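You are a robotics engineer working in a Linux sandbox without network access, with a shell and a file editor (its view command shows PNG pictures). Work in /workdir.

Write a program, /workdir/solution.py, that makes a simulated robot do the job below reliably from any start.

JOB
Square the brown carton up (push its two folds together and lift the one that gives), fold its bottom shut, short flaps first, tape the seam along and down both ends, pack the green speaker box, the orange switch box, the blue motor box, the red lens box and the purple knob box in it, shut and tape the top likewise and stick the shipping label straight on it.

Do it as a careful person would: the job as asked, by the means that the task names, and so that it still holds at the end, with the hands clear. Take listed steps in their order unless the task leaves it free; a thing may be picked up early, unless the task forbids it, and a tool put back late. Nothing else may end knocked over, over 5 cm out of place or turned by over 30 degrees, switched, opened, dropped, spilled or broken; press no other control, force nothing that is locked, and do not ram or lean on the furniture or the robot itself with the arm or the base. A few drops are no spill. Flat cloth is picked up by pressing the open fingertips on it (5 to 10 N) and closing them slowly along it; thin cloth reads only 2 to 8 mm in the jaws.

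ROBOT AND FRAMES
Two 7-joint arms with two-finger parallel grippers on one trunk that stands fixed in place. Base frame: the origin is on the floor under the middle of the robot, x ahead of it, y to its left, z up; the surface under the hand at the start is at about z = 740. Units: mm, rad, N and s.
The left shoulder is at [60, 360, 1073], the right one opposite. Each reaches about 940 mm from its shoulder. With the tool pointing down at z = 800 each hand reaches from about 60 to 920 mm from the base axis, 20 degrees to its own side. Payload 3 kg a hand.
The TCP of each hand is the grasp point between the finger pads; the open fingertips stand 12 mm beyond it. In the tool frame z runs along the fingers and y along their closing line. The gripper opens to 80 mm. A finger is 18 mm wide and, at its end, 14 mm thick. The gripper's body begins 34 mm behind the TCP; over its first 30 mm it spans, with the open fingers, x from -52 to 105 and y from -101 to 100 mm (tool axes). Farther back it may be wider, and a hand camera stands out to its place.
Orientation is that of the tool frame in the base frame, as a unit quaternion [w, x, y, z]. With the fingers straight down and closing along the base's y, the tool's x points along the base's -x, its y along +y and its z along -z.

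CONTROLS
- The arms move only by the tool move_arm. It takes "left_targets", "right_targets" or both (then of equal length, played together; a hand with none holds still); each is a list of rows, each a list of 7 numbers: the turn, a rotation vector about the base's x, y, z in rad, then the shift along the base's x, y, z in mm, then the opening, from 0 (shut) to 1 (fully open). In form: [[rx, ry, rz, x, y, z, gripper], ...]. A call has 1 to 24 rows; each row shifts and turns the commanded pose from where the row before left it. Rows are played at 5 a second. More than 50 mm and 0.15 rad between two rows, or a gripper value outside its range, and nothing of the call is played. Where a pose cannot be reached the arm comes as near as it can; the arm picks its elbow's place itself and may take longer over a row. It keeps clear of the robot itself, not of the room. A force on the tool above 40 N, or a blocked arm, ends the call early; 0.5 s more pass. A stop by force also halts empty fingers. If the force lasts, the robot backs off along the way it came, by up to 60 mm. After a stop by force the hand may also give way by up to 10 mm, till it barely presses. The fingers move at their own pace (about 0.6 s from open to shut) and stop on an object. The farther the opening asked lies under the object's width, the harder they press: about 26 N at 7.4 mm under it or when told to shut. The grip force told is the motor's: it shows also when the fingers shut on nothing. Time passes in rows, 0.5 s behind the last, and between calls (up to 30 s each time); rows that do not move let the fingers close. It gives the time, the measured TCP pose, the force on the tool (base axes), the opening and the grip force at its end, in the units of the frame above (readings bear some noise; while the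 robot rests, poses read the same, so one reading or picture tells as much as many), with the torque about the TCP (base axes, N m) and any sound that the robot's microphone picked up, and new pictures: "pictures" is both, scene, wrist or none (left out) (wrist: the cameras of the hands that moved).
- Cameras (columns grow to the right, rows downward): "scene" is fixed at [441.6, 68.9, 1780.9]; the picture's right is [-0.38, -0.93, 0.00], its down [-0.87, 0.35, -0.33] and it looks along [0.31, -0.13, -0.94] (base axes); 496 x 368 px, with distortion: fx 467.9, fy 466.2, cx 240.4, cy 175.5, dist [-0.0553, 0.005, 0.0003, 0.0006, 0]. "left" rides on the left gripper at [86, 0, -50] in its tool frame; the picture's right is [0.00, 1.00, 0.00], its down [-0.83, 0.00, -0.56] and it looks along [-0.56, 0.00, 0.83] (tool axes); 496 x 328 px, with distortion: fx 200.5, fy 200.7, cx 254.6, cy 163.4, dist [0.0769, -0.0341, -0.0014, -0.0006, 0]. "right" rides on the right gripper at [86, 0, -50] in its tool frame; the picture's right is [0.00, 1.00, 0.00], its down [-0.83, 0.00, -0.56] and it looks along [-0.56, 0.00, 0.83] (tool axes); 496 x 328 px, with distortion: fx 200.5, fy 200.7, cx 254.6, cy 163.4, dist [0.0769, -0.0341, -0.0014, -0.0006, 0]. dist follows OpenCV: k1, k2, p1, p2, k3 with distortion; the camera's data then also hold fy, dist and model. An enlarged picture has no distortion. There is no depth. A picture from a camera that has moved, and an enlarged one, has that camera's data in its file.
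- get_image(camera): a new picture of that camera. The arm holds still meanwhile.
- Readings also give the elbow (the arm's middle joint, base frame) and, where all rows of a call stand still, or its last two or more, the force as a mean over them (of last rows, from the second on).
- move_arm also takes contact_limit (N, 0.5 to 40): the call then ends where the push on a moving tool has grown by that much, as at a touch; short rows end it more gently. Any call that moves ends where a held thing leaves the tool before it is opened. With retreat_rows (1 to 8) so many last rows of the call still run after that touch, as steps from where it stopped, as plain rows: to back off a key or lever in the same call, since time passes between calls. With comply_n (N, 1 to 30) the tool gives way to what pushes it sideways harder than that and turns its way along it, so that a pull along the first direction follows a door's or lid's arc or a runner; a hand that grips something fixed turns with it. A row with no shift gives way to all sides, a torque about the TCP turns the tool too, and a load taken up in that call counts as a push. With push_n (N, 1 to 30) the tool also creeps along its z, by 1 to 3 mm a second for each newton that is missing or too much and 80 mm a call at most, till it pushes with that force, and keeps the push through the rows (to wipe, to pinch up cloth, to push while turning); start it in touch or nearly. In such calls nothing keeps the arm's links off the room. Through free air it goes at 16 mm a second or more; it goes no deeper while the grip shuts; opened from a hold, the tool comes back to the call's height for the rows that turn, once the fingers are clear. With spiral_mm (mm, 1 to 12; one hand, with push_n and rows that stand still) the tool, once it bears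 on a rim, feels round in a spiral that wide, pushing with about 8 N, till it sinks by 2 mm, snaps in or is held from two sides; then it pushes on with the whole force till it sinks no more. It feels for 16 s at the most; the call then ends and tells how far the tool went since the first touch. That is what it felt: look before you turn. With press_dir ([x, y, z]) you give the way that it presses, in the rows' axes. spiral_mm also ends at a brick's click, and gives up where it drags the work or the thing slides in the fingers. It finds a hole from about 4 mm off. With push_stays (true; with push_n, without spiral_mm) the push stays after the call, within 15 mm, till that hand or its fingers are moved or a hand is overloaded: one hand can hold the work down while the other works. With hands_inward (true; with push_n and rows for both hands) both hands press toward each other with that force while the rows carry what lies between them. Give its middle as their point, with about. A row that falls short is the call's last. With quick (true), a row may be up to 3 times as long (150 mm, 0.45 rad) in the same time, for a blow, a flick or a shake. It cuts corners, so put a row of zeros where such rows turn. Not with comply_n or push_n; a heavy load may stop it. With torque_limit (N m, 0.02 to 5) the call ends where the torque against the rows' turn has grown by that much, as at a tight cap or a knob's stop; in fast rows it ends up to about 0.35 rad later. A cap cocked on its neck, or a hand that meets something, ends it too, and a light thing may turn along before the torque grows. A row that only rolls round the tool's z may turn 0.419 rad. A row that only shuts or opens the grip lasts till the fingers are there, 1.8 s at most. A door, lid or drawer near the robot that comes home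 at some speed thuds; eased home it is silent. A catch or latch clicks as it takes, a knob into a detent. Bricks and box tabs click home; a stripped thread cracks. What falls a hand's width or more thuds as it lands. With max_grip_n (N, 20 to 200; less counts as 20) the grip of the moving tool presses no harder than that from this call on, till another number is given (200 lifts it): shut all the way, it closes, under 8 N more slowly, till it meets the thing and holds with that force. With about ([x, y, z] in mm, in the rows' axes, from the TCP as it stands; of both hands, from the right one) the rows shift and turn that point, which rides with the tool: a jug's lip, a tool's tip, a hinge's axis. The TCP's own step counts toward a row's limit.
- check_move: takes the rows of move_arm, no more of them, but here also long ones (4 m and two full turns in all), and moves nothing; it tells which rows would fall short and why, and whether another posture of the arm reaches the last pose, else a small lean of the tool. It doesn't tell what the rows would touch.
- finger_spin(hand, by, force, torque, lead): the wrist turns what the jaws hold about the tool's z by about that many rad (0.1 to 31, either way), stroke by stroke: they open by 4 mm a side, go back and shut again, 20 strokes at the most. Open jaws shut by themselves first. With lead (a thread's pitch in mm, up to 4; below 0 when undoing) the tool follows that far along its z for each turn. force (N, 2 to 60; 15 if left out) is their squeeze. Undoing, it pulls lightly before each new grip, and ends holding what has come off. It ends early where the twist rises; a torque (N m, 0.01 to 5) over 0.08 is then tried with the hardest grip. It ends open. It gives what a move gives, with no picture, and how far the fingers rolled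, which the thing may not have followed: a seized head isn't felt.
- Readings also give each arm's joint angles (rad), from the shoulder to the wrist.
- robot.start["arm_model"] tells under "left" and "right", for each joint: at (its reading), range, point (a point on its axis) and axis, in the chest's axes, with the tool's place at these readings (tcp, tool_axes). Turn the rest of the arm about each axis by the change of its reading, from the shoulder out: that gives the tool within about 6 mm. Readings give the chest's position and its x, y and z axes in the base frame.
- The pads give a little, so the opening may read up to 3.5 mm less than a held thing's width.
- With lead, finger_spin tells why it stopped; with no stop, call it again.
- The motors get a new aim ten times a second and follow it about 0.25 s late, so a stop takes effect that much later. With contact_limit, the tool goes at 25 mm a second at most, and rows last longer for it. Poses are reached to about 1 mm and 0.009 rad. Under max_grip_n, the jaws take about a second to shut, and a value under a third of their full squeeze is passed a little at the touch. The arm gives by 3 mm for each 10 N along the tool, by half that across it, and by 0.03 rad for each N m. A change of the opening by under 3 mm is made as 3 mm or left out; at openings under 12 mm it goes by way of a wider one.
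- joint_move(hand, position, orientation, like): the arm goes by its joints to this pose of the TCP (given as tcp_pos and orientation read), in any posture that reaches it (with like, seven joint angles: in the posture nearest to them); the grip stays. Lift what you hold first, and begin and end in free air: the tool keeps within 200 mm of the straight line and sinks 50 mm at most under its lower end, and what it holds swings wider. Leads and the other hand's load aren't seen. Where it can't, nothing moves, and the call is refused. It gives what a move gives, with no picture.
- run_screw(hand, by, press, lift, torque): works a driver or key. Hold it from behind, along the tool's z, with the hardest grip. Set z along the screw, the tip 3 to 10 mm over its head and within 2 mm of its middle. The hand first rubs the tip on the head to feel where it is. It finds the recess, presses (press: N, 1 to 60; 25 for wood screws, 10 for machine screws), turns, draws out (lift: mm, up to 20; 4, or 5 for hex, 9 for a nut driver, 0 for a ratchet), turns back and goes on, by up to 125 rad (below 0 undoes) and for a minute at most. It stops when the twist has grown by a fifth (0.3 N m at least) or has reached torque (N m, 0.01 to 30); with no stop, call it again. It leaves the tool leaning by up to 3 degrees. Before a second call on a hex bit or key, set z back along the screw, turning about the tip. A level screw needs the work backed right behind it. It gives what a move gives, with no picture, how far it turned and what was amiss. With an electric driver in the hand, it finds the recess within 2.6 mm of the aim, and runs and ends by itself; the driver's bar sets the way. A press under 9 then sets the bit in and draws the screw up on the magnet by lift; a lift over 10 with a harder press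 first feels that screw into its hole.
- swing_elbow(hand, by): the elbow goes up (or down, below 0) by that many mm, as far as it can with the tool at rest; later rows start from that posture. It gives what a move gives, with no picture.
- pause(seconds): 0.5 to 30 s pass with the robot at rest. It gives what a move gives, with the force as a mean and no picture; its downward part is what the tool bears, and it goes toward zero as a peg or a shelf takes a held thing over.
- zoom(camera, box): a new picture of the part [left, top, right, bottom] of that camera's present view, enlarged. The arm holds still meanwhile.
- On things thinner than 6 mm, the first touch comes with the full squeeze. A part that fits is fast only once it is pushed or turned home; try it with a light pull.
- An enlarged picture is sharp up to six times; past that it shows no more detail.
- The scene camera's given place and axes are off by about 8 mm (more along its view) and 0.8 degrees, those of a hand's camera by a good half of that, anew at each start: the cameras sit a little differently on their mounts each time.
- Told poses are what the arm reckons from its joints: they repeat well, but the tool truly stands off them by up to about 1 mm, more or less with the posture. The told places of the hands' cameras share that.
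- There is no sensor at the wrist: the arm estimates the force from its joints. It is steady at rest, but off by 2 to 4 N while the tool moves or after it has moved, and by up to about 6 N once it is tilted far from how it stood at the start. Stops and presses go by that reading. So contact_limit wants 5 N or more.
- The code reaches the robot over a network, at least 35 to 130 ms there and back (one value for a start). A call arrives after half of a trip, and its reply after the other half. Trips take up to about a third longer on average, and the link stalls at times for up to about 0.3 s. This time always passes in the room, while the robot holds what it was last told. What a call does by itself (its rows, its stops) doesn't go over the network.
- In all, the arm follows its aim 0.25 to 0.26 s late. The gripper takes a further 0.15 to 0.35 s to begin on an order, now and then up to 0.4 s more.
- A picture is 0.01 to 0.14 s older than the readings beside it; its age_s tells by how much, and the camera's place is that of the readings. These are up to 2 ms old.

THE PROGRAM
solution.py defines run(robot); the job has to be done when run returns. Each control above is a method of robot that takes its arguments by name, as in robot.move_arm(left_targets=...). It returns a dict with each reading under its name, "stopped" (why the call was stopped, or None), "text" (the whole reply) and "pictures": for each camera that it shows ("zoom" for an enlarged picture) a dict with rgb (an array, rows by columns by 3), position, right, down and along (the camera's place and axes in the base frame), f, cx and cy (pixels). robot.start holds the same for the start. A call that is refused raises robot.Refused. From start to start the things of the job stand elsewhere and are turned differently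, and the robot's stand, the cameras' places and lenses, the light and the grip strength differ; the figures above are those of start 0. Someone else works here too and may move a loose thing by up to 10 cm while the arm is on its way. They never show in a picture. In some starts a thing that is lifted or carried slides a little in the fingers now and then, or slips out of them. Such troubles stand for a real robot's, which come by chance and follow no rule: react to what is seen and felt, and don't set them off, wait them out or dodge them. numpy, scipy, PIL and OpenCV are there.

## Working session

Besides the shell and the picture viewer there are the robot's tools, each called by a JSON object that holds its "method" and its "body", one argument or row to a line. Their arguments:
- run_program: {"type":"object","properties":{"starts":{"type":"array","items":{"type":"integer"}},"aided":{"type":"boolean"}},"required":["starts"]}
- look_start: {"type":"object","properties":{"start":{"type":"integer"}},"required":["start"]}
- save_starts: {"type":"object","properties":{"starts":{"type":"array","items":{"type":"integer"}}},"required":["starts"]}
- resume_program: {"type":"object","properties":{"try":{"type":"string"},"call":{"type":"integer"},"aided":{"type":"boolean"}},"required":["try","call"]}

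Start 0 reads:
t: 0.0
left_tcp_pos: [565.0, 223.7, 1070.9]
left_orientation: [-0.001, 0.0, 1.0, 0.0]
left_contact_force: [0.0, 0.0, 0.0]
left_torque: [0.0, 0.0, 0.0]
left_grip_width: 80.0
left_finger_force: 0.2
left_joint angles: [0.134, -0.072, 0.127, 2.152, 0.01, 1.061, 0.255]
left_elbow: [116.9, 342.1, 1394.0]
right_tcp_pos: [643.3, -229.7, 1017.1]
right_orientation: [0.0, 0.0, 1.0, 0.0]
right_contact_force: [0.0, 0.0, 0.0]
right_torque: [0.0, 0.0, 0.0]
right_grip_width: 80.0
right_finger_force: 0.0
right_joint angles: [0.141, 0.201, 0.082, 1.953, -0.019, 0.988, 0.232]
right_elbow: [200.9, -332.8, 1365.9]
chest position: [0.1, -0.0, 1073.0]
chest axes: [[1.0, 0.0, 0.0], [0.0, 1.0, 0.0], [0.0, 0.0, 1.0]]
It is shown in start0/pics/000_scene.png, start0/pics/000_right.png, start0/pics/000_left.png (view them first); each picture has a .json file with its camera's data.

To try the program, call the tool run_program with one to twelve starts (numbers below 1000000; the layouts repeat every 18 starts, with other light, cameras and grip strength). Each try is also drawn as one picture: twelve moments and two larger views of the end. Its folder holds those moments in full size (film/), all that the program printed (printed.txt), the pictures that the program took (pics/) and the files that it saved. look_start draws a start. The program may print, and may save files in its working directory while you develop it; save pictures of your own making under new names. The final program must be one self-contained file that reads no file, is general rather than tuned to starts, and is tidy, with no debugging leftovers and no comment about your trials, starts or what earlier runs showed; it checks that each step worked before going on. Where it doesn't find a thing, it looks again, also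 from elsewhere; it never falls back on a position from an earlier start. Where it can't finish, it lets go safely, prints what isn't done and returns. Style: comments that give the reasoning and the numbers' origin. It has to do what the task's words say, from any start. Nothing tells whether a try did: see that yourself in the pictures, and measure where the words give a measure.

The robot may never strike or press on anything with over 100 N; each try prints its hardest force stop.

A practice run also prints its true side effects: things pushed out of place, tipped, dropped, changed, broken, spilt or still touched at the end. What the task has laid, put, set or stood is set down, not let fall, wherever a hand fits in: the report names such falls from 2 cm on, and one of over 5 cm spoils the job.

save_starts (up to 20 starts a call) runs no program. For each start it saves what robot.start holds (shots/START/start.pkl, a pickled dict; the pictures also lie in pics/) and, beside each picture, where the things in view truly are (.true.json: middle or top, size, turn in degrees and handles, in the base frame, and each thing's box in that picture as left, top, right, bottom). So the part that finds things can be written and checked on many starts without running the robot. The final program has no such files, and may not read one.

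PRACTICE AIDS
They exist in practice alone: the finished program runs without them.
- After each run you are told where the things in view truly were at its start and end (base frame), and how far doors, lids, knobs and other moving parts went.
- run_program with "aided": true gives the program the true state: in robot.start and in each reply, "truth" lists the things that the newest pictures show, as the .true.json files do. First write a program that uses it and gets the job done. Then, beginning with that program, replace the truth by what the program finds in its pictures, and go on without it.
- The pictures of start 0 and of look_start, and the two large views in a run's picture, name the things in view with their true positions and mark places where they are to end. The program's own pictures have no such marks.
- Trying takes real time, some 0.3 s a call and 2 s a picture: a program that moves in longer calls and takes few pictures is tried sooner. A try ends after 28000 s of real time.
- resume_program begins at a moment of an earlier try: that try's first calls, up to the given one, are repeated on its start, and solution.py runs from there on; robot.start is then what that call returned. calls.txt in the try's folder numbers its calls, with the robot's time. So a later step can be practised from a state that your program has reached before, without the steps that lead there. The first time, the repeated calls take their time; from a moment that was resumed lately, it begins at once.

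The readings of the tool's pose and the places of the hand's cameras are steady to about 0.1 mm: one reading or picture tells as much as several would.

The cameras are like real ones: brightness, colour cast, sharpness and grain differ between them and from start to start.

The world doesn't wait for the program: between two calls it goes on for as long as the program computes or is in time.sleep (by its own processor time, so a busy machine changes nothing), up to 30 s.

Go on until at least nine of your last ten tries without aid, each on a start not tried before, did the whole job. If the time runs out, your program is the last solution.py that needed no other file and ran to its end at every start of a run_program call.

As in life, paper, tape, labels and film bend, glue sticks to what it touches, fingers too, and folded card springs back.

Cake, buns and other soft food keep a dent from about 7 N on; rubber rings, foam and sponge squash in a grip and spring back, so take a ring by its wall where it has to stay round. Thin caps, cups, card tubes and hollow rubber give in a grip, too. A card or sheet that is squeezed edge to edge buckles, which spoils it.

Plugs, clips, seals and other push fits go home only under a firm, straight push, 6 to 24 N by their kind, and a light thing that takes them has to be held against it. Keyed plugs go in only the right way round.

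```bash
cd /workdir; ls -laR . | head -50; cat start0/pics/*.json; nproc; free -g; python3 -V; pip list 2>/dev/null
```

```text
.:
total 16
drwxr-xr-x  4 agent agent 4096 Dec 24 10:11 .
drwxr-xr-x 22 root  root  4096 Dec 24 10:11 ..
drwxr-xr-x  2 agent agent 4096 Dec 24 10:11 pics
drwxr-xr-x  3 agent agent 4096 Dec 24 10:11 start0

./pics:
total 8
drwxr-xr-x 2 agent agent 4096 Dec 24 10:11 .
drwxr-xr-x 4 agent agent 4096 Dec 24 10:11 ..

./start0:
total 12
drwxr-xr-x 3 agent agent 4096 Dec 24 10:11 .
drwxr-xr-x 4 agent agent 4096 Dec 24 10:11 ..
drwxr-xr-x 2 agent agent 4096 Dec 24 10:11 pics

./start0/pics:
total 768
drwxr-xr-x 2 agent agent   4096 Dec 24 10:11 .
drwxr-xr-x 3 agent agent   4096 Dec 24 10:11 ..
-rw-r--r-- 1 agent agent    274 Jan  1  1970 000_left.json
-rw-r--r-- 1 agent agent 221269 Jan  1  1970 000_left.png
-rw-r--r-- 1 agent agent    276 Jan  1  1970 000_right.json
-rw-r--r-- 1 agent agent 252355 Jan  1  1970 000_right.png
-rw-r--r-- 1 agent agent    271 Jan  1  1970 000_scene.json
-rw-r--r-- 1 agent agent 285911 Jan  1  1970 000_scene.png
{"position": [479.5, 223.7, 1121.5], "right": [0.002, 1.0, -0.0002], "down": [0.8275, -0.0015, 0.5615], "along": [0.5615, -0.0013, -0.8275], "f": 200.5, "cx": 254.6, "cy": 163.4, "fy": 200.7, "dist": [0.0769, -0.0341, -0.0014, -0.0006, 0], "model": "radial", "age_s": 0.052}{"position": [557.9, -230.1, 1067.4], "right": [0.0011, 1.0, -0.0007], "down": [0.8265, -0.0004, 0.5631], "along": [0.5631, -0.0012, -0.8265], "f": 200.5, "cx": 254.6, "cy": 163.4, "fy": 200.7, "dist": [0.0769, -0.0341, -0.0014, -0.0006, 0], "model": "radial", "age_s": 0.036}{"position": [441.6, 68.9, 1780.9], "right": [-0.3755, -0.9268, 0.0], "down": [-0.8738, 0.354, -0.3334], "along": [0.309, -0.1252, -0.9428], "f": 467.9, "cx": 240.4, "cy": 175.5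, "fy": 466.2, "dist": [-0.0553, 0.005, 0.0003, 0.0006, 0], "model": "radial", "age_s": 0.116}2
               total        used        free      shared  buff/cache   available
Mem:               3           0           3           0           0           3
Swap:              0           0           0
Python 3.13.15
```

View /workdir/start0/pics/000_scene.png

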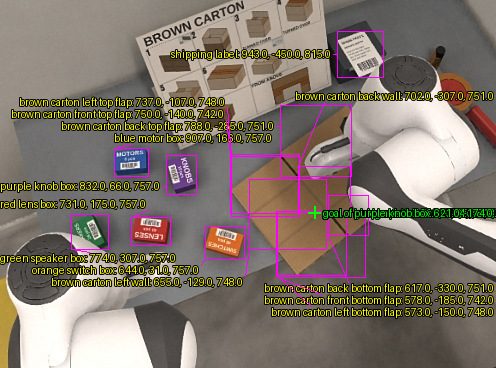

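View /workdir/start0/pics/000_left.png

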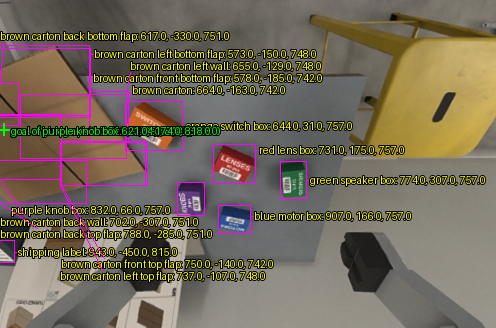

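View /workdir/start0/pics/000_right.png

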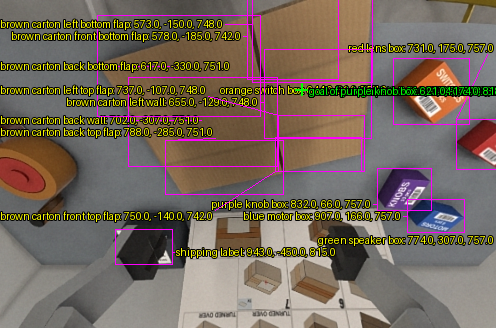

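{"method": "save_starts", "body": {
  "starts": [0,1,2,3,4,5,6,7,8,9,10,11,12,13,14,15,16,17]
}}

```text
shots/0: start.pkl, pics/000_scene.true.json, pics/000_right.true.json, pics/000_left.true.json
shots/1: start.pkl, pics/000_scene.true.json, pics/000_right.true.json, pics/000_left.true.json
shots/2: start.pkl, pics/000_scene.true.json, pics/000_right.true.json, pics/000_left.true.json
shots/3: start.pkl, pics/000_scene.true.json, pics/000_right.true.json, pics/000_left.true.json
shots/4: start.pkl, pics/000_scene.true.json, pics/000_right.true.json, pics/000_left.true.json
shots/5: start.pkl, pics/000_scene.true.json, pics/000_right.true.json, pics/000_left.true.json
shots/6: start.pkl, pics/000_scene.true.json, pics/000_right.true.json, pics/000_left.true.json
shots/7: start.pkl, pics/000_scene.true.json, pics/000_right.true.json, pics/000_left.true.json
shots/8: start.pkl, pics/000_scene.true.json, pics/000_right.true.json, pics/000_left.true.json
shots/9: start.pkl, pics/000_scene.true.json, pics/000_right.true.json, pics/000_left.true.json
shots/10: start.pkl, pics/000_scene.true.json, pics/000_right.true.json, pics/000_left.true.json
shots/11: start.pkl, pics/000_scene.true.json, pics/000_right.true.json, pics/000_left.true.json
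shots/12: start.pkl, pics/000_scene.true.json, pics/000_right.true.json, pics/000_left.true.json
shots/13: start.pkl, pics/000_scene.true.json, pics/000_right.true.json, pics/000_left.true.json
shots/14: start.pkl, pics/000_scene.true.json, pics/000_right.true.json, pics/000_left.true.json
shots/15: start.pkl, pics/000_scene.true.json, pics/000_right.true.json, pics/000_left.true.json
shots/16: start.pkl, pics/000_scene.true.json, pics/000_right.true.json, pics/000_left.true.json
shots/17: start.pkl, pics/000_scene.true.json, pics/000_right.true.json, pics/000_left.true.json
```

{"method": "look_start", "body": {
  "start": 1
}}

```text
t: 0.0
left_tcp_pos: [517.0, 310.7, 996.1]
left_orientation: [0.0, 0.0, 1.0, 0.0]
left_contact_force: [0.0, 0.0, 0.0]
left_torque: [0.0, 0.0, 0.0]
left_grip_width: 80.1
left_finger_force: 0.1
left_joint angles: [0.026, -0.162, 0.08, 2.463, 0.017, 0.841, 0.094]
left_elbow: [89.9, 353.2, 1397.9]
right_tcp_pos: [630.6, -107.2, 1062.0]
right_orientation: [-0.001, -0.002, 1.0, 0.0]
right_contact_force: [0.0, 0.0, 0.0]
right_torque: [0.0, 0.0, 0.0]
right_grip_width: 80.1
right_finger_force: 0.0
right_joint angles: [0.321, 0.239, 0.105, 1.78, -0.026, 1.124, 0.431]
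right_elbow: [203.8, -303.1, 1360.9]
chest position: [-0.1, 0.1, 1073.0]
chest axes: [[1.0, 0.0, 0.0], [0.0, 1.0, 0.0], [0.0, 0.0, 1.0]]
pictures: runs/002_start1/pics/000_scene.png, runs/002_start1/pics/000_right.png, runs/002_start1/pics/000_left.png
```

```bash
cd /workdir; ls -R shots/0; cat shots/0/pics/000_scene.true.json; echo; cat shots/0/pics/000_right.true.json; echo; python3 -c "
import pickle
d=pickle.load(open('shots/0/start.pkl','rb'))
for k,v in d.items():
    if k!='pictures': print(k, ':', v)
for k,v in d['pictures'].items():
    print(k,{a:(b if a!='rgb' else b.shape) for a,b in v.items()})
"; python3 -c "import cv2, scipy, numpy, PIL; print(cv2.__version__, scipy.__version__, numpy.__version__, PIL.__version__)"; python3 -c "import matplotlib"; python3 -c "import mujoco"
```

```text
shots/0:
pics
start.pkl

shots/0/pics:
000_left.json
000_left.png
000_left.true.json
000_right.json
000_right.png
000_right.true.json
000_scene.json
000_scene.png
000_scene.true.json
{"time_s": 0.0, "things": [{"name": "brown carton", "centre": [664.0, -163.0, 742.0], "size": [220.0, 101.0, 4.0], "yaw": -75.0, "tilt": 0, "foot_top_z": [740.0, 743.0]}, {"name": "green speaker box", "centre": [774.0, 307.0, 757.0], "size": [75.0, 50.0, 34.0], "yaw": 7.0, "tilt": 0, "foot_top_z": [740.0, 774.0], "box": [71, 214, 108, 249]}, {"name": "brown carton inside", "top": [621.0, -174.0, 818.0], "size": [208.0, 138.0], "yaw": -75.0}, {"name": "orange switch box", "centre": [644.0, 31.0, 757.0], "size": [75.0, 50.0, 34.0], "yaw": 52.0, "tilt": 0, "foot_top_z": [740.0, 774.0], "box": [205, 226, 244, 259]}, {"name": "blue motor box", "centre": [907.0, 166.0, 757.0], "size": [75.0, 50.0, 34.0], "yaw": -106.0, "tilt": 0, "foot_top_z": [740.0, 774.0], "box": [114, 148, 148, 176]}, {"name":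 "red lens box", "centre": [731.0, 175.0, 757.0], "size": [75.0, 50.0, 34.0], "yaw": 62.0, "tilt": 0, "foot_top_z": [740.0, 774.0], "box": [131, 217, 170, 245]}, {"name": "purple knob box", "centre": [832.0, 66.0, 757.0], "size": [75.0, 50.0, 34.0], "yaw": 175.0, "tilt": 0, "foot_top_z": [740.0, 774.0], "box": [166, 155, 196, 194]}, {"name": "shipping label", "centre": [943.0, -450.0, 815.0], "size": [76.0, 114.0, 0.0], "yaw": -88.0, "tilt": 0, "foot_top_z": [814.0, 816.0], "box": [337, 31, 383, 77]}, {"name": "brown carton back wall", "centre": [702.0, -307.0, 751.0], "moves": "turns", "axis": [-0.97, -0.26, 0.0], "pivot": [731.0, -414.0, 749.0], "now": 178.0, "shut_open": [90.0, 0.0], "box": [298, 166, 350, 212]}, {"name": "brown carton back bottom flap", "centre": [617.0, -330.0, 751.0], "handles": [[597.0, -372.0, 751.0]], "moves": "turns", "axis": [0.26, -0.97, 0.0], "pivot": [653.0, -320.0, 751.0], "now": 0.0, "shut_open": [90.0, 0.0], "box": [328, 195, 368, 235]}, {"name": "brown carton front bottom flap", "centre": [578.0, -185.0, 742.0], "handles": [[540.0, -159.0, 742.0]], "moves": "turns", "axis": [-0.26, 0.97, 0.0], "pivot": [615.0, -176.0, 742.0], "now": 0.0, "shut_open": [90.0, 0.0], "box": [277, 211, 365, 277]}, {"name": "brown carton left wall", "centre": [655.0, -129.0, 748.0], "moves": "turns", "axis": [-0.97, -0.26, 0.0], "pivot": [674.0, -201.0, 749.0], "now": 2.0, "shut_open": [90.0, 0.0], "box": [249, 179, 326, 249]}, {"name": "brown carton left bottom flap", "centre": [573.0, -150.0, 748.0], "handles": [[550.0, -181.0, 749.0]], "moves": "turns", "axis": [0.26, -0.97, 0.03], "pivot": [610.0, -141.0, 748.0], "now": 0.0, "shut_open": [90.0, 0.0], "box": [276, 211, 346, 275]}, {"name": "brown carton back top flap", "centre": [788.0, -285.0, 751.0], "handles":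 [[817.0, -277.0, 751.0]], "moves": "turns", "axis": [-0.26, 0.97, 0.0], "pivot": [751.0, -294.0, 751.0], "now": 0.0, "shut_open": [90.0, 0.0], "box": [280, 105, 351, 176]}, {"name": "brown carton front top flap", "centre": [750.0, -140.0, 742.0], "handles": [[778.0, -132.0, 742.0]], "moves": "turns", "axis": [0.26, -0.97, 0.0], "pivot": [713.0, -150.0, 742.0], "now": 0.0, "shut_open": [90.0, 0.0], "box": [230, 154, 299, 213]}, {"name": "brown carton left top flap", "centre": [737.0, -107.0, 748.0], "handles": [[766.0, -99.0, 748.0]], "moves": "turns", "axis": [-0.26, 0.97, -0.03], "pivot": [700.0, -117.0, 748.0], "now": 0.0, "shut_open": [90.0, 0.0], "box": [231, 156, 299, 216]}]}
{"time_s": 0.0, "things": [{"name": "brown carton", "centre": [664.0, -163.0, 742.0], "size": [220.0, 101.0, 4.0], "yaw": -75.0, "tilt": 0, "foot_top_z": [740.0, 743.0]}, {"name": "green speaker box", "centre": [774.0, 307.0, 757.0], "size": [75.0, 50.0, 34.0], "yaw": 7.0, "tilt": 0, "foot_top_z": [740.0, 774.0], "box": [512, 167, 519, 182]}, {"name": "brown carton inside", "top": [621.0, -174.0, 818.0], "size": [208.0, 138.0], "yaw": -75.0}, {"name": "orange switch box", "centre": [644.0, 31.0, 757.0], "size": [75.0, 50.0, 34.0], "yaw": 52.0, "tilt": 0, "foot_top_z": [740.0, 774.0], "box": [393, 58, 469, 124]}, {"name": "blue motor box", "centre": [907.0, 166.0, 757.0], "size": [75.0, 50.0, 34.0], "yaw": -106.0, "tilt": 0, "foot_top_z": [740.0, 774.0], "box": [407, 199, 464, 232]}, {"name": "red lens box", "centre": [731.0, 175.0, 757.0], "size": [75.0, 50.0, 34.0], "yaw": 62.0, "tilt": 0, "foot_top_z": [740.0, 774.0], "box": [456, 119, 519, 169]}, {"name": "purple knob box", "centre": [832.0, 66.0, 757.0], "size": [75.0, 50.0, 34.0], "yaw": 175.0, "tilt": 0, "foot_top_z": [740.0, 774.0], "box":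 [377, 168, 431, 210]}, {"name": "shipping label", "centre": [943.0, -450.0, 815.0], "size": [76.0, 114.0, 0.0], "yaw": -88.0, "tilt": 0, "foot_top_z": [814.0, 816.0], "box": [115, 229, 172, 264]}, {"name": "brown carton back wall", "centre": [702.0, -307.0, 751.0], "moves": "turns", "axis": [-0.97, -0.26, 0.0], "pivot": [731.0, -414.0, 749.0], "now": 178.0, "shut_open": [90.0, 0.0], "box": [128, 77, 277, 166]}, {"name": "brown carton back bottom flap", "centre": [617.0, -330.0, 751.0], "handles": [[597.0, -372.0, 751.0]], "moves": "turns", "axis": [0.26, -0.97, 0.0], "pivot": [653.0, -320.0, 751.0], "now": 0.0, "shut_open": [90.0, 0.0], "box": [97, 15, 260, 116]}, {"name": "brown carton front bottom flap", "centre": [578.0, -185.0, 742.0], "handles": [[540.0, -159.0, 742.0]], "moves": "turns", "axis": [-0.26, 0.97, 0.0], "pivot": [615.0, -176.0, 742.0], "now": 0.0, "shut_open": [90.0, 0.0], "box": [247, -11, 338, 79]}, {"name": "brown carton left wall", "centre": [655.0, -129.0, 748.0], "moves": "turns", "axis": [-0.97, -0.26, 0.0], "pivot": [674.0, -201.0, 749.0], "now": 2.0, "shut_open": [90.0, 0.0], "box": [264, 49, 371, 138]}, {"name": "brown carton left bottom flap", "centre": [573.0, -150.0, 748.0], "handles": [[550.0, -181.0, 749.0]], "moves": "turns", "axis": [0.26, -0.97, 0.03], "pivot": [610.0, -141.0, 748.0], "now": 0.0, "shut_open": [90.0, 0.0], "box": [252, -12, 372, 82]}, {"name": "brown carton back top flap", "centre": [788.0, -285.0, 751.0], "handles": [[817.0, -277.0, 751.0]], "moves": "turns", "axis": [-0.26, 0.97, 0.0], "pivot": [751.0, -294.0, 751.0], "now": 0.0, "shut_open": [90.0, 0.0], "box": [165, 140, 283, 194]}, {"name": "brown carton front top flap", "centre": [750.0, -140.0, 742.0], "handles": [[778.0, -132.0, 742.0]], "moves": "turns", "axis":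 [0.26, -0.97, 0.0], "pivot": [713.0, -150.0, 742.0], "now": 0.0, "shut_open": [90.0, 0.0], "box": [275, 137, 361, 171]}, {"name": "brown carton left top flap", "centre": [737.0, -107.0, 748.0], "handles": [[766.0, -99.0, 748.0]], "moves": "turns", "axis": [-0.26, 0.97, -0.03], "pivot": [700.0, -117.0, 748.0], "now": 0.0, "shut_open": [90.0, 0.0], "box": [278, 115, 364, 171]}]}
stopped : None
text : t: 0.0
left_tcp_pos: [565.0, 223.7, 1070.9]
left_orientation: [-0.001, 0.0, 1.0, 0.0]
left_contact_force: [0.0, 0.0, 0.0]
left_torque: [0.0, 0.0, 0.0]
left_grip_width: 80.0
left_finger_force: 0.2
left_joint angles: [0.134, -0.072, 0.127, 2.152, 0.01, 1.061, 0.255]
left_elbow: [116.9, 342.1, 1394.0]
right_tcp_pos: [643.3, -229.7, 1017.1]
right_orientation: [0.0, 0.0, 1.0, 0.0]
right_contact_force: [0.0, 0.0, 0.0]
right_torque: [0.0, 0.0, 0.0]
right_grip_width: 80.0
right_finger_force: 0.0
right_joint angles: [0.141, 0.201, 0.082, 1.953, -0.019, 0.988, 0.232]
right_elbow: [200.9, -332.8, 1365.9]
chest position: [0.1, -0.0, 1073.0]
chest axes: [[1.0, 0.0, 0.0], [0.0, 1.0, 0.0], [0.0, 0.0, 1.0]]
t : 0.0
left_tcp_pos : [565.0, 223.7, 1070.9]
left_orientation : [-0.001, 0.0, 1.0, 0.0]
left_contact_force : [0.0, 0.0, 0.0]
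left_torque : [0.0, 0.0, 0.0]
left_grip_width : 80.0
left_finger_force : 0.2
left_joint angles : [0.134, -0.072, 0.127, 2.152, 0.01, 1.061, 0.255]
left_elbow : [116.9, 342.1, 1394.0]
right_tcp_pos : [643.3, -229.7, 1017.1]
right_orientation : [0.0, 0.0, 1.0, 0.0]
right_contact_force : [0.0, 0.0, 0.0]
right_torque : [0.0, 0.0, 0.0]
right_grip_width : 80.0
right_finger_force : 0.0
right_joint angles : [0.141, 0.201, 0.082, 1.953, -0.019, 0.988, 0.232]
right_elbow : [200.9, -332.8, 1365.9]
chest position : [0.1, -0.0, 1073.0]
chest axes : [[1.0, 0.0, 0.0], [0.0, 1.0, 0.0], [0.0, 0.0, 1.0]]
arm_model : {'left': {'at': [0.13369, -0.07069, 0.12776, 2.15217, 0.00995, 1.06099, 0.25552], 'range': [[-2.86234, 2.86234], [-1.72788, 1.72788], [-2.86234, 2.86234], [0.10472, 3.03687], [-2.86234, 2.86234], [-0.57596, 3.12414], [-3.64774, 2.07694]], 'point': [[60.0, 360.0, 0.0], [60.0, 360.0, 0.0], [37.9, 363.0, 315.2], [117.4, 341.7, 321.0], [480.2, 245.8, 205.0], [480.2, 245.8, 205.0], [565.2, 223.6, 97.9]], 'axis': [[0.0, 0.0, -1.0], [0.1332, 0.9911, 0.0], [0.07, -0.0094, -0.9975], [0.2581, 0.9661, 0.009], [-0.8437, 0.2209, 0.4893], [0.2534, 0.9674, 0.0003], [0.0014, -0.0007, 1.0]], 'slides': [False, False, False, False, False, False, False], 'tcp': [565.0, 223.7, -2.1], 'tool_axes': [[-1.0, 0.0007, 0.0014], [0.0007, 1.0, 0.0007], [-0.0014, 0.0007, -1.0]]}, 'right': {'at': [0.14172, 0.20019, 0.08203, 1.9532, -0.01955, 0.98821, 0.2323], 'range': [[-2.86234, 2.86234], [-1.72788, 1.72788], [-2.86234, 2.86234], [0.10472, 3.03687], [-2.86234, 2.86234], [-0.57596, 3.12414], [-3.64774, 2.07694]], 'point': [[60.0, -360.0, 0.0], [60.0, -360.0, 0.0], [122.2, -351.1, 309.7], [201.0, -333.0, 293.3], [557.7, -250.1, 151.2], [557.7, -250.1, 151.2], [643.4, -229.8, 44.2]], 'axis': [[0.0, 0.0, 1.0],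 [-0.1413, 0.99, 0.0], [0.1969, 0.0281, 0.98], [-0.2203, 0.9753, 0.0163], [0.8129, 0.1928, -0.5496], [-0.2308, 0.973, -0.0001], [0.0007, 0.0001, -1.0]], 'slides': [False, False, False, False, False, False, False], 'tcp': [643.4, -229.8, -55.8], 'tool_axes': [[-1.0, -0.0005, -0.0007], [-0.0005, 1.0, 0.0001], [0.0007, 0.0001, -1.0]]}}
scene {'position': array([ 441.6,   68.9, 1780.9]), 'right': array([-0.3755, -0.9268,  0.    ]), 'down': array([-0.8738,  0.354 , -0.3334]), 'along': array([ 0.309 , -0.1252, -0.9428]), 'f': 467.9, 'cx': 240.4, 'cy': 175.5, 'fy': 466.2, 'dist': array([-0.0553,  0.005 ,  0.0003,  0.0006,  0.    ]), 'model': 'radial', 'age_s': 0.116, 'rgb': (368, 496, 3)}
right {'position': array([ 557.9, -230.1, 1067.4]), 'right': array([ 1.1e-03,  1.0e+00, -7.0e-04]), 'down': array([ 8.265e-01, -4.000e-04,  5.631e-01]), 'along': array([ 0.5631, -0.0012, -0.8265]), 'f': 200.5, 'cx': 254.6, 'cy': 163.4, 'fy': 200.7, 'dist': array([ 0.0769, -0.0341, -0.0014, -0.0006,  0.    ]), 'model': 'radial', 'age_s': 0.036, 'rgb': (328, 496, 3)}
left {'position': array([ 479.5,  223.7, 1121.5]), 'right': array([ 2.e-03,  1.e+00, -2.e-04]), 'down': array([ 0.8275, -0.0015,  0.5615]), 'along': array([ 0.5615, -0.0013, -0.8275]), 'f': 200.5, 'cx': 254.6, 'cy': 163.4, 'fy': 200.7, 'dist': array([ 0.0769, -0.0341, -0.0014, -0.0006,  0.    ]), 'model': 'radial', 'age_s': 0.052, 'rgb': (328, 496, 3)}
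4.12.0 1.16.1 2.3.5 12.3.0Traceback (most recent call last):
  File "<string>", line 1, in <module>
    import matplotlib
ModuleNotFoundError: No module named 'matplotlib'
```

View /workdir/runs/002_start1/pics/000_scene.png

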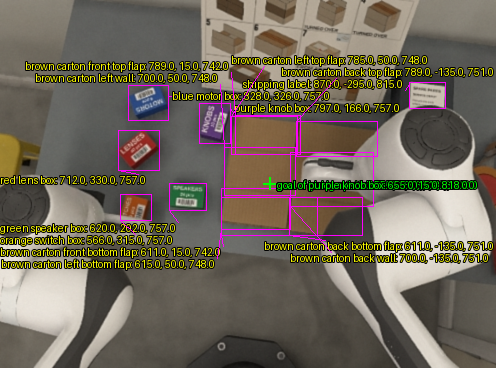

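```bash
cd /workdir; mkdir -p tmp; cat > tmp/sheet.py <<'E'
import pickle,sys,numpy as np,cv2,json
from PIL import Image
for part,rng in enumerate([range(0,9),range(9,18)]):
    ims=[]
    for s in rng:
        d=pickle.load(open(f'shots/{s}/start.pkl','rb'))
        im=d['pictures']['scene']['rgb'].copy()
        cv2.putText(im,str(s),(5,25),0,0.9,(255,255,0),2)
        ims.append(im)
    Image.fromarray(np.vstack([np.hstack(ims[i*3:i*3+3]) for i in range(3)])).save(f'tmp/sheet{part}.png')
for s in range(18):
    d=pickle.load(open(f'shots/{s}/start.pkl','rb'))
    T={}
    for c in ['scene','left','right']:
        for t in json.load(open(f'shots/{s}/pics/000_{c}.true.json'))['things']:
            T[t['name']]=t
    print(s, 'cam',d['pictures']['scene']['position'], d['chest position'])
    for n,t in T.items():
        if 'flap' in n or 'wall' in n: continue
        print('    ',n,t.get('centre',t.get('top')),t.get('size'),t.get('yaw'))
E
python3 tmp/sheet.py
```

```text
0 cam [ 441.6   68.9 1780.9] [0.1, -0.0, 1073.0]
     brown carton [664.0, -163.0, 742.0] [220.0, 101.0, 4.0] -75.0
     green speaker box [774.0, 307.0, 757.0] [75.0, 50.0, 34.0] 7.0
     brown carton inside [621.0, -174.0, 818.0] [208.0, 138.0] -75.0
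     orange switch box [644.0, 31.0, 757.0] [75.0, 50.0, 34.0] 52.0
     blue motor box [907.0, 166.0, 757.0] [75.0, 50.0, 34.0] -106.0
     red lens box [731.0, 175.0, 757.0] [75.0, 50.0, 34.0] 62.0
     purple knob box [832.0, 66.0, 757.0] [75.0, 50.0, 34.0] 175.0
     shipping label [943.0, -450.0, 815.0] [76.0, 114.0, 0.0] -88.0
1 cam [ 484.7   55.6 1765.4] [-0.1, 0.1, 1073.0]
     brown carton [700.0, 15.0, 742.0] [220.0, 101.0, 4.0] -90.0
     green speaker box [620.0, 202.0, 757.0] [75.0, 50.0, 34.0] -87.0
     brown carton inside [655.0, 15.0, 818.0] [208.0, 138.0] -90.0
     orange switch box [566.0, 315.0, 757.0] [75.0, 50.0, 34.0] -7.0
     blue motor box [828.0, 326.0, 757.0] [75.0, 50.0, 34.0] 119.0
     red lens box [712.0, 330.0, 757.0] [75.0, 50.0, 34.0] -42.0
     purple knob box [797.0, 166.0, 757.0] [75.0, 50.0, 34.0] -8.0
     shipping label [870.0, -295.0, 815.0] [76.0, 114.0, 0.0] -90.0
2 cam [ 467.8   34.6 1789.7] [-0.1, 0.1, 1072.9]
     brown carton [737.0, -64.0, 742.0] [220.0, 101.0, 4.0] -94.0
     green speaker box [706.0, 217.0, 757.0] [75.0, 50.0, 34.0] -163.0
     brown carton inside [692.0, -61.0, 818.0] [208.0, 138.0] -94.0
     orange switch box [719.0, 319.0, 757.0] [75.0, 50.0, 34.0] 108.0
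     blue motor box [561.0, 273.0, 757.0] [75.0, 50.0, 34.0] 92.0
     red lens box [591.0, 173.0, 757.0] [75.0, 50.0, 34.0] 9.0
     purple knob box [834.0, 213.0, 757.0] [75.0, 50.0, 34.0] -97.0
     shipping label [908.0, -352.0, 815.0] [76.0, 114.0, 0.0] -80.0
3 cam [ 386.3  119.8 1751.8] [-0.2, 0.0, 1073.0]
     brown carton [660.0, -35.0, 742.0] [220.0, 101.0, 4.0] -92.0
     green speaker box [651.0, 144.0, 757.0] [75.0, 50.0, 34.0] -73.0
     brown carton inside [615.0, -34.0, 818.0] [208.0, 138.0] -92.0
     orange switch box [777.0, 283.0, 757.0] [75.0, 50.0, 34.0] 9.0
     blue motor box [630.0, 250.0, 757.0] [75.0, 50.0, 34.0] -9.0
     red lens box [625.0, 378.0, 757.0] [75.0, 50.0, 34.0] -11.0
     purple knob box [786.0, 170.0, 757.0] [75.0, 50.0, 34.0] -60.0
     shipping label [887.0, -343.0, 815.0] [76.0, 114.0, 0.0] -88.0
4 cam [ 189.1  682.9 1221.2] [0.0, 0.0, 1073.1]
     brown carton [695.0, -23.0, 742.0] [220.0, 101.0, 4.0] -91.0
     green speaker box [569.0, 240.0, 757.0] [75.0, 50.0, 34.0] 124.0
     brown carton inside [651.0, -22.0, 818.0] [208.0, 138.0] -91.0
     orange switch box [627.0, 381.0, 757.0] [75.0, 50.0, 34.0] 32.0
     blue motor box [800.0, 323.0, 757.0] [75.0, 50.0, 34.0] -111.0
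     red lens box [686.0, 258.0, 757.0] [75.0, 50.0, 34.0] -84.0
     purple knob box [765.0, 206.0, 757.0] [75.0, 50.0, 34.0] 100.0
     shipping label [931.0, -307.0, 815.0] [76.0, 114.0, 0.0] -87.0
5 cam [ 435.6  182.8 1720.5] [-0.0, -0.2, 1072.9]
     brown carton [694.0, -45.0, 742.0] [220.0, 101.0, 4.0] -95.0
     green speaker box [584.0, 207.0, 757.0] [75.0, 50.0, 34.0] 38.0
     brown carton inside [649.0, -41.0, 818.0] [208.0, 138.0] -95.0
     orange switch box [600.0, 322.0, 757.0] [75.0, 50.0, 34.0] -83.0
     blue motor box [692.0, 162.0, 757.0] [75.0, 50.0, 34.0] 10.0
     red lens box [702.0, 268.0, 757.0] [75.0, 50.0, 34.0] -7.0
     purple knob box [821.0, 277.0, 757.0] [75.0, 50.0, 34.0] -45.0
     shipping label [897.0, -354.0, 815.0] [76.0, 114.0, 0.0] -86.0
6 cam [ 434.3   37.1 1760.2] [0.2, 0.0, 1073.1]
     brown carton [686.0, -33.0, 742.0] [220.0, 101.0, 4.0] -107.0
     green speaker box [676.0, 410.0, 757.0] [75.0, 50.0, 34.0] 69.0
     brown carton inside [643.0, -20.0, 818.0] [208.0, 138.0] -107.0
     orange switch box [745.0, 174.0, 757.0] [75.0, 50.0, 34.0] 69.0
     blue motor box [706.0, 276.0, 757.0] [75.0, 50.0, 34.0] -80.0
     red lens box [583.0, 169.0, 757.0] [75.0, 50.0, 34.0] -10.0
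     purple knob box [889.0, 310.0, 757.0] [75.0, 50.0, 34.0] -69.0
     shipping label [870.0, -295.0, 815.0] [76.0, 114.0, 0.0] -90.0
7 cam [ 403.6  112.8 1778.2] [-0.1, -0.1, 1073.0]
     brown carton [672.0, 37.0, 742.0] [220.0, 101.0, 4.0] -91.0
     green speaker box [613.0, 223.0, 757.0] [75.0, 50.0, 34.0] -65.0
     brown carton inside [628.0, 37.0, 818.0] [208.0, 138.0] -91.0
     orange switch box [602.0, 334.0, 757.0] [75.0, 50.0, 34.0] -34.0
     blue motor box [733.0, 201.0, 757.0] [75.0, 50.0, 34.0] -168.0
     red lens box [712.0, 387.0, 757.0] [75.0, 50.0, 34.0] 113.0
     purple knob box [868.0, 366.0, 757.0] [75.0, 50.0, 34.0] 147.0
     shipping label [894.0, -304.0, 815.0] [76.0, 114.0, 0.0] -87.0
8 cam [ 343.   166.8 1947.9] [0.1, 0.1, 1073.1]
     brown carton [707.0, -70.0, 742.0] [220.0, 101.0, 4.0] -105.0
     green speaker box [592.0, 164.0, 757.0] [75.0, 50.0, 34.0] -125.0
     brown carton inside [663.0, -58.0, 818.0] [208.0, 138.0] -105.0
     orange switch box [590.0, 340.0, 757.0] [75.0, 50.0, 34.0] -126.0
     blue motor box [842.0, 260.0, 757.0] [75.0, 50.0, 34.0] 50.0
     red lens box [718.0, 331.0, 757.0] [75.0, 50.0, 34.0] -141.0
     purple knob box [795.0, 105.0, 757.0] [75.0, 50.0, 34.0] -26.0
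     shipping label [907.0, -381.0, 815.0] [76.0, 114.0, 0.0] -91.0
9 cam [  19.7 1364.7 1174.3] [-0.2, -0.1, 1072.9]
     brown carton [682.0, -68.0, 742.0] [220.0, 101.0, 4.0] -77.0
     green speaker box [624.0, 160.0, 757.0] [75.0, 50.0, 34.0] 40.0
     brown carton inside [639.0, -77.0, 818.0] [208.0, 138.0] -77.0
     orange switch box [859.0, 228.0, 757.0] [75.0, 50.0, 34.0] 3.0
     blue motor box [717.0, 139.0, 757.0] [75.0, 50.0, 34.0] -88.0
     red lens box [755.0, 339.0, 757.0] [75.0, 50.0, 34.0] -88.0
     purple knob box [834.0, 114.0, 757.0] [75.0, 50.0, 34.0] 76.0
     shipping label [947.0, -366.0, 815.0] [76.0, 114.0, 0.0] -105.0
10 cam [ 418.1   48.7 1732.9] [0.1, 0.0, 1073.1]
     brown carton [672.0, -103.0, 742.0] [220.0, 101.0, 4.0] -100.0
     green speaker box [576.0, 96.0, 757.0] [75.0, 50.0, 34.0] 167.0
     brown carton inside [628.0, -95.0, 818.0] [208.0, 138.0] -100.0
     orange switch box [562.0, 209.0, 757.0] [75.0, 50.0, 34.0] 51.0
     blue motor box [740.0, 98.0, 757.0] [75.0, 50.0, 34.0] 79.0
     red lens box [868.0, 183.0, 757.0] [75.0, 50.0, 34.0] -11.0
     purple knob box [682.0, 228.0, 757.0] [75.0, 50.0, 34.0] -38.0
     shipping label [907.0, -422.0, 815.0] [76.0, 114.0, 0.0] -94.0
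11 cam [ 441.4   98.7 1775.6] [0.1, -0.1, 1073.0]
     brown carton [671.0, -11.0, 742.0] [220.0, 101.0, 4.0] -84.0
     green speaker box [598.0, 265.0, 757.0] [75.0, 50.0, 34.0] 11.0
     brown carton inside [627.0, -16.0, 818.0] [208.0, 138.0] -84.0
     orange switch box [605.0, 402.0, 757.0] [75.0, 50.0, 34.0] -121.0
     blue motor box [729.0, 189.0, 757.0] [75.0, 50.0, 34.0] 13.0
     red lens box [740.0, 351.0, 757.0] [75.0, 50.0, 34.0] 83.0
     purple knob box [822.0, 241.0, 757.0] [75.0, 50.0, 34.0] -89.0
     shipping label [904.0, -318.0, 815.0] [76.0, 114.0, 0.0] -104.0
12 cam [ 417.   360.5 1738.1] [0.1, 0.1, 1072.9]
     brown carton [700.0, 65.0, 742.0] [220.0, 101.0, 4.0] -90.0
     green speaker box [649.0, 310.0, 757.0] [75.0, 50.0, 34.0] -117.0
     brown carton inside [655.0, 65.0, 818.0] [208.0, 138.0] -90.0
     orange switch box [640.0, 418.0, 757.0] [75.0, 50.0, 34.0] 77.0
     blue motor box [837.0, 366.0, 757.0] [75.0, 50.0, 34.0] 125.0
     red lens box [758.0, 228.0, 757.0] [75.0, 50.0, 34.0] -175.0
     purple knob box [539.0, 319.0, 757.0] [75.0, 50.0, 34.0] 87.0
     shipping label [870.0, -245.0, 815.0] [76.0, 114.0, 0.0] -90.0
13 cam [ 512.1 -301.9 1731. ] [-0.1, 0.2, 1072.9]
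     brown carton [739.0, -133.0, 742.0] [220.0, 101.0, 4.0] -100.0
     green speaker box [760.0, 55.0, 757.0] [75.0, 50.0, 34.0] 113.0
     brown carton inside [695.0, -125.0, 818.0] [208.0, 138.0] -100.0
     orange switch box [642.0, 131.0, 757.0] [75.0, 50.0, 34.0] -104.0
     blue motor box [794.0, 196.0, 757.0] [75.0, 50.0, 34.0] 159.0
     red lens box [679.0, 335.0, 757.0] [75.0, 50.0, 34.0] 7.0
     purple knob box [903.0, 185.0, 757.0] [75.0, 50.0, 34.0] -176.0
     shipping label [947.0, -395.0, 815.0] [76.0, 114.0, 0.0] -90.0
14 cam [ 249.4  691.9 1117. ] [0.1, -0.0, 1072.9]
     brown carton [701.0, -19.0, 742.0] [220.0, 101.0, 4.0] -104.0
     green speaker box [806.0, 150.0, 757.0] [75.0, 50.0, 34.0] -12.0
     brown carton inside [658.0, -8.0, 818.0] [208.0, 138.0] -104.0
     orange switch box [634.0, 316.0, 757.0] [75.0, 50.0, 34.0] -6.0
     blue motor box [706.0, 162.0, 757.0] [75.0, 50.0, 34.0] 3.0
     red lens box [720.0, 312.0, 757.0] [75.0, 50.0, 34.0] -85.0
     purple knob box [809.0, 262.0, 757.0] [75.0, 50.0, 34.0] 82.0
     shipping label [870.0, -295.0, 815.0] [76.0, 114.0, 0.0] -90.0
     red tape gun [674.0, -456.0, 769.0] [307.0, 125.0, 58.0] 10.0
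     label feeder [896.0, -295.0, 777.0] [120.0, 118.0, 75.0] -90.0
15 cam [ 406.1   58.2 1764.3] [-0.0, -0.0, 1073.0]
     brown carton [707.0, -33.0, 742.0] [220.0, 101.0, 4.0] -87.0
     green speaker box [571.0, 127.0, 757.0] [75.0, 50.0, 34.0] -59.0
     brown carton inside [663.0, -35.0, 818.0] [208.0, 138.0] -87.0
     orange switch box [598.0, 234.0, 757.0] [75.0, 50.0, 34.0] 136.0
     blue motor box [774.0, 277.0, 757.0] [75.0, 50.0, 34.0] 24.0
     red lens box [708.0, 387.0, 757.0] [75.0, 50.0, 34.0] -73.0
     purple knob box [766.0, 157.0, 757.0] [75.0, 50.0, 34.0] 139.0
     shipping label [915.0, -356.0, 815.0] [76.0, 114.0, 0.0] -108.0
16 cam [ 324.1   22.1 1748.7] [-0.1, -0.0, 1072.9]
     brown carton [656.0, -82.0, 742.0] [220.0, 101.0, 4.0] -99.0
     green speaker box [635.0, 120.0, 757.0] [75.0, 50.0, 34.0] 47.0
     brown carton inside [612.0, -75.0, 818.0] [208.0, 138.0] -99.0
     orange switch box [585.0, 264.0, 757.0] [75.0, 50.0, 34.0] -46.0
     blue motor box [756.0, 99.0, 757.0] [75.0, 50.0, 34.0] -124.0
     red lens box [746.0, 335.0, 757.0] [75.0, 50.0, 34.0] -9.0
     purple knob box [918.0, 186.0, 757.0] [75.0, 50.0, 34.0] -120.0
     shipping label [925.0, -417.0, 815.0] [76.0, 114.0, 0.0] -97.0
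17 cam [ 298.  -699.3 1455.2] [0.2, -0.2, 1073.1]
     brown carton [693.0, -176.0, 742.0] [220.0, 101.0, 4.0] -98.0
     green speaker box [555.0, 66.0, 757.0] [75.0, 50.0, 34.0] 34.0
     brown carton inside [649.0, -170.0, 818.0] [208.0, 138.0] -98.0
     orange switch box [586.0, 236.0, 757.0] [75.0, 50.0, 34.0] 157.0
     blue motor box [646.0, 73.0, 757.0] [75.0, 50.0, 34.0] -95.0
     red lens box [684.0, 242.0, 757.0] [75.0, 50.0, 34.0] 67.0
     purple knob box [809.0, 165.0, 757.0] [75.0, 50.0, 34.0] -140.0
     shipping label [930.0, -463.0, 815.0] [76.0, 114.0, 0.0] -115.0
```

View /workdir/tmp/sheet0.png

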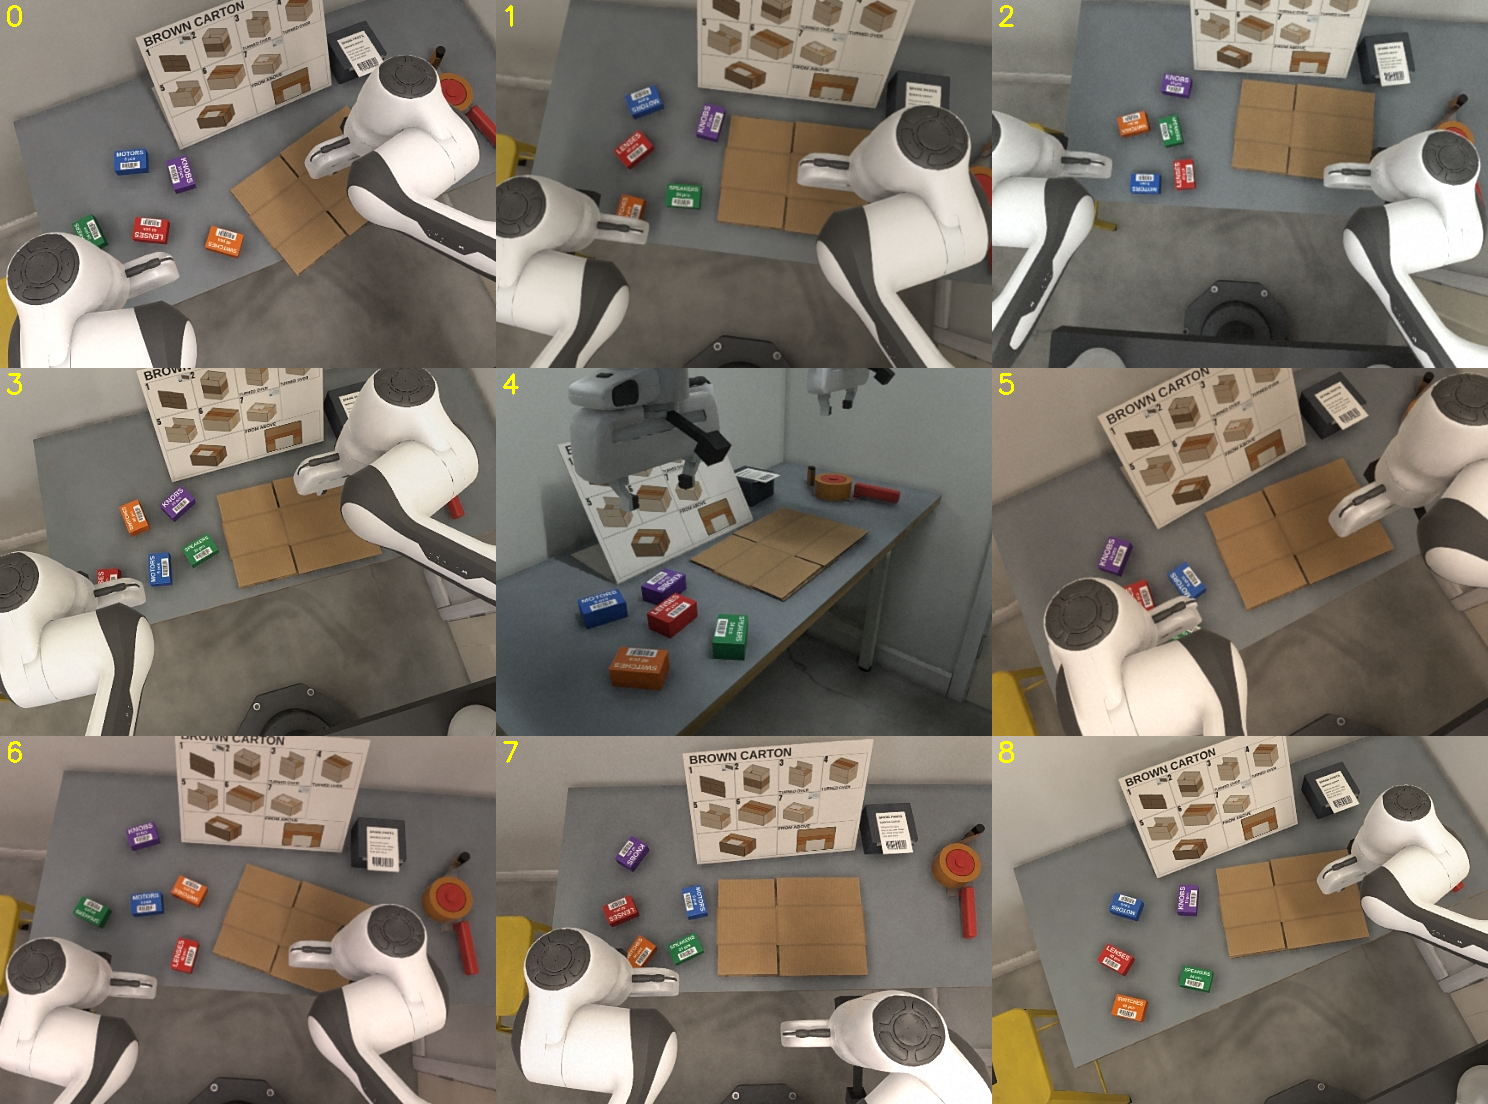

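View /workdir/tmp/sheet1.png

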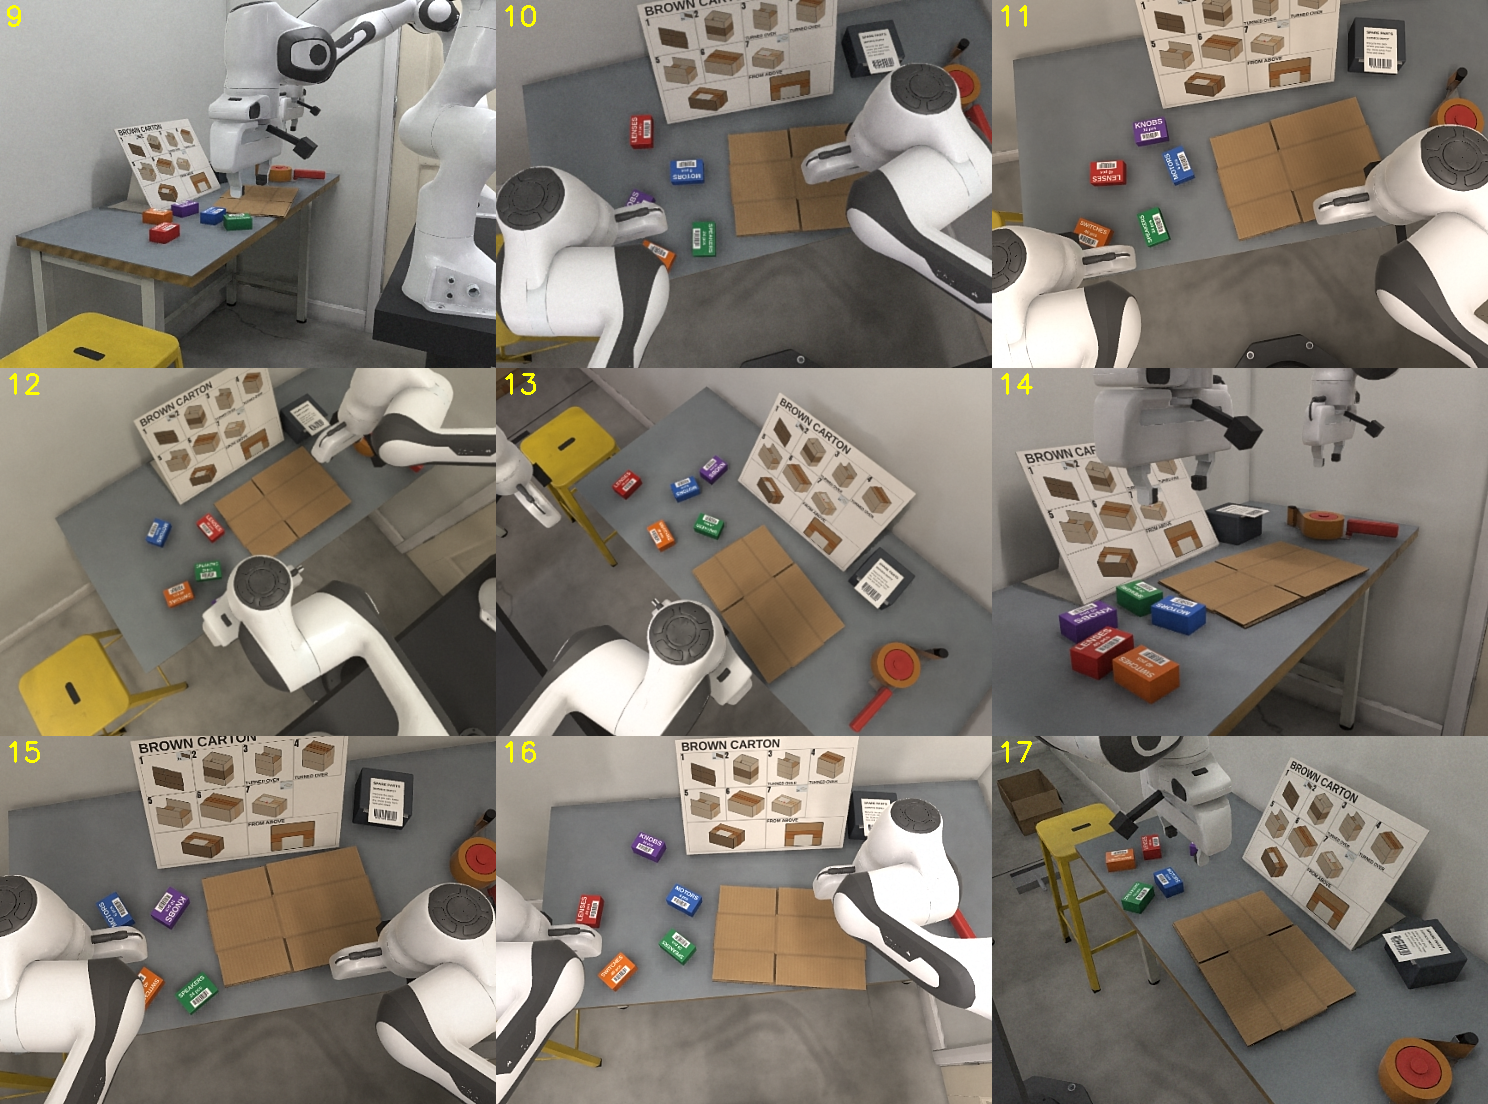

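```bash
cd /workdir; cat > solution.py <<'E'
import numpy as np, json
def run(robot):
    print(json.dumps(robot.start.get('truth'), default=str))
    print([m for m in dir(robot) if not m.startswith('_')])
    for box in ([180,0,385,135],[185,10,285,75],[275,0,385,75],[185,65,290,130],[270,60,380,130],[420,80,496,210],[355,55,435,125],[210,130,385,250]):
        r=robot.zoom(camera='scene',box=box)
        print(r['text'])
        print({k:(v if k!='rgb' else v.shape) for k,v in r['pictures']['zoom'].items()})
E
```

```text
(no output)
```

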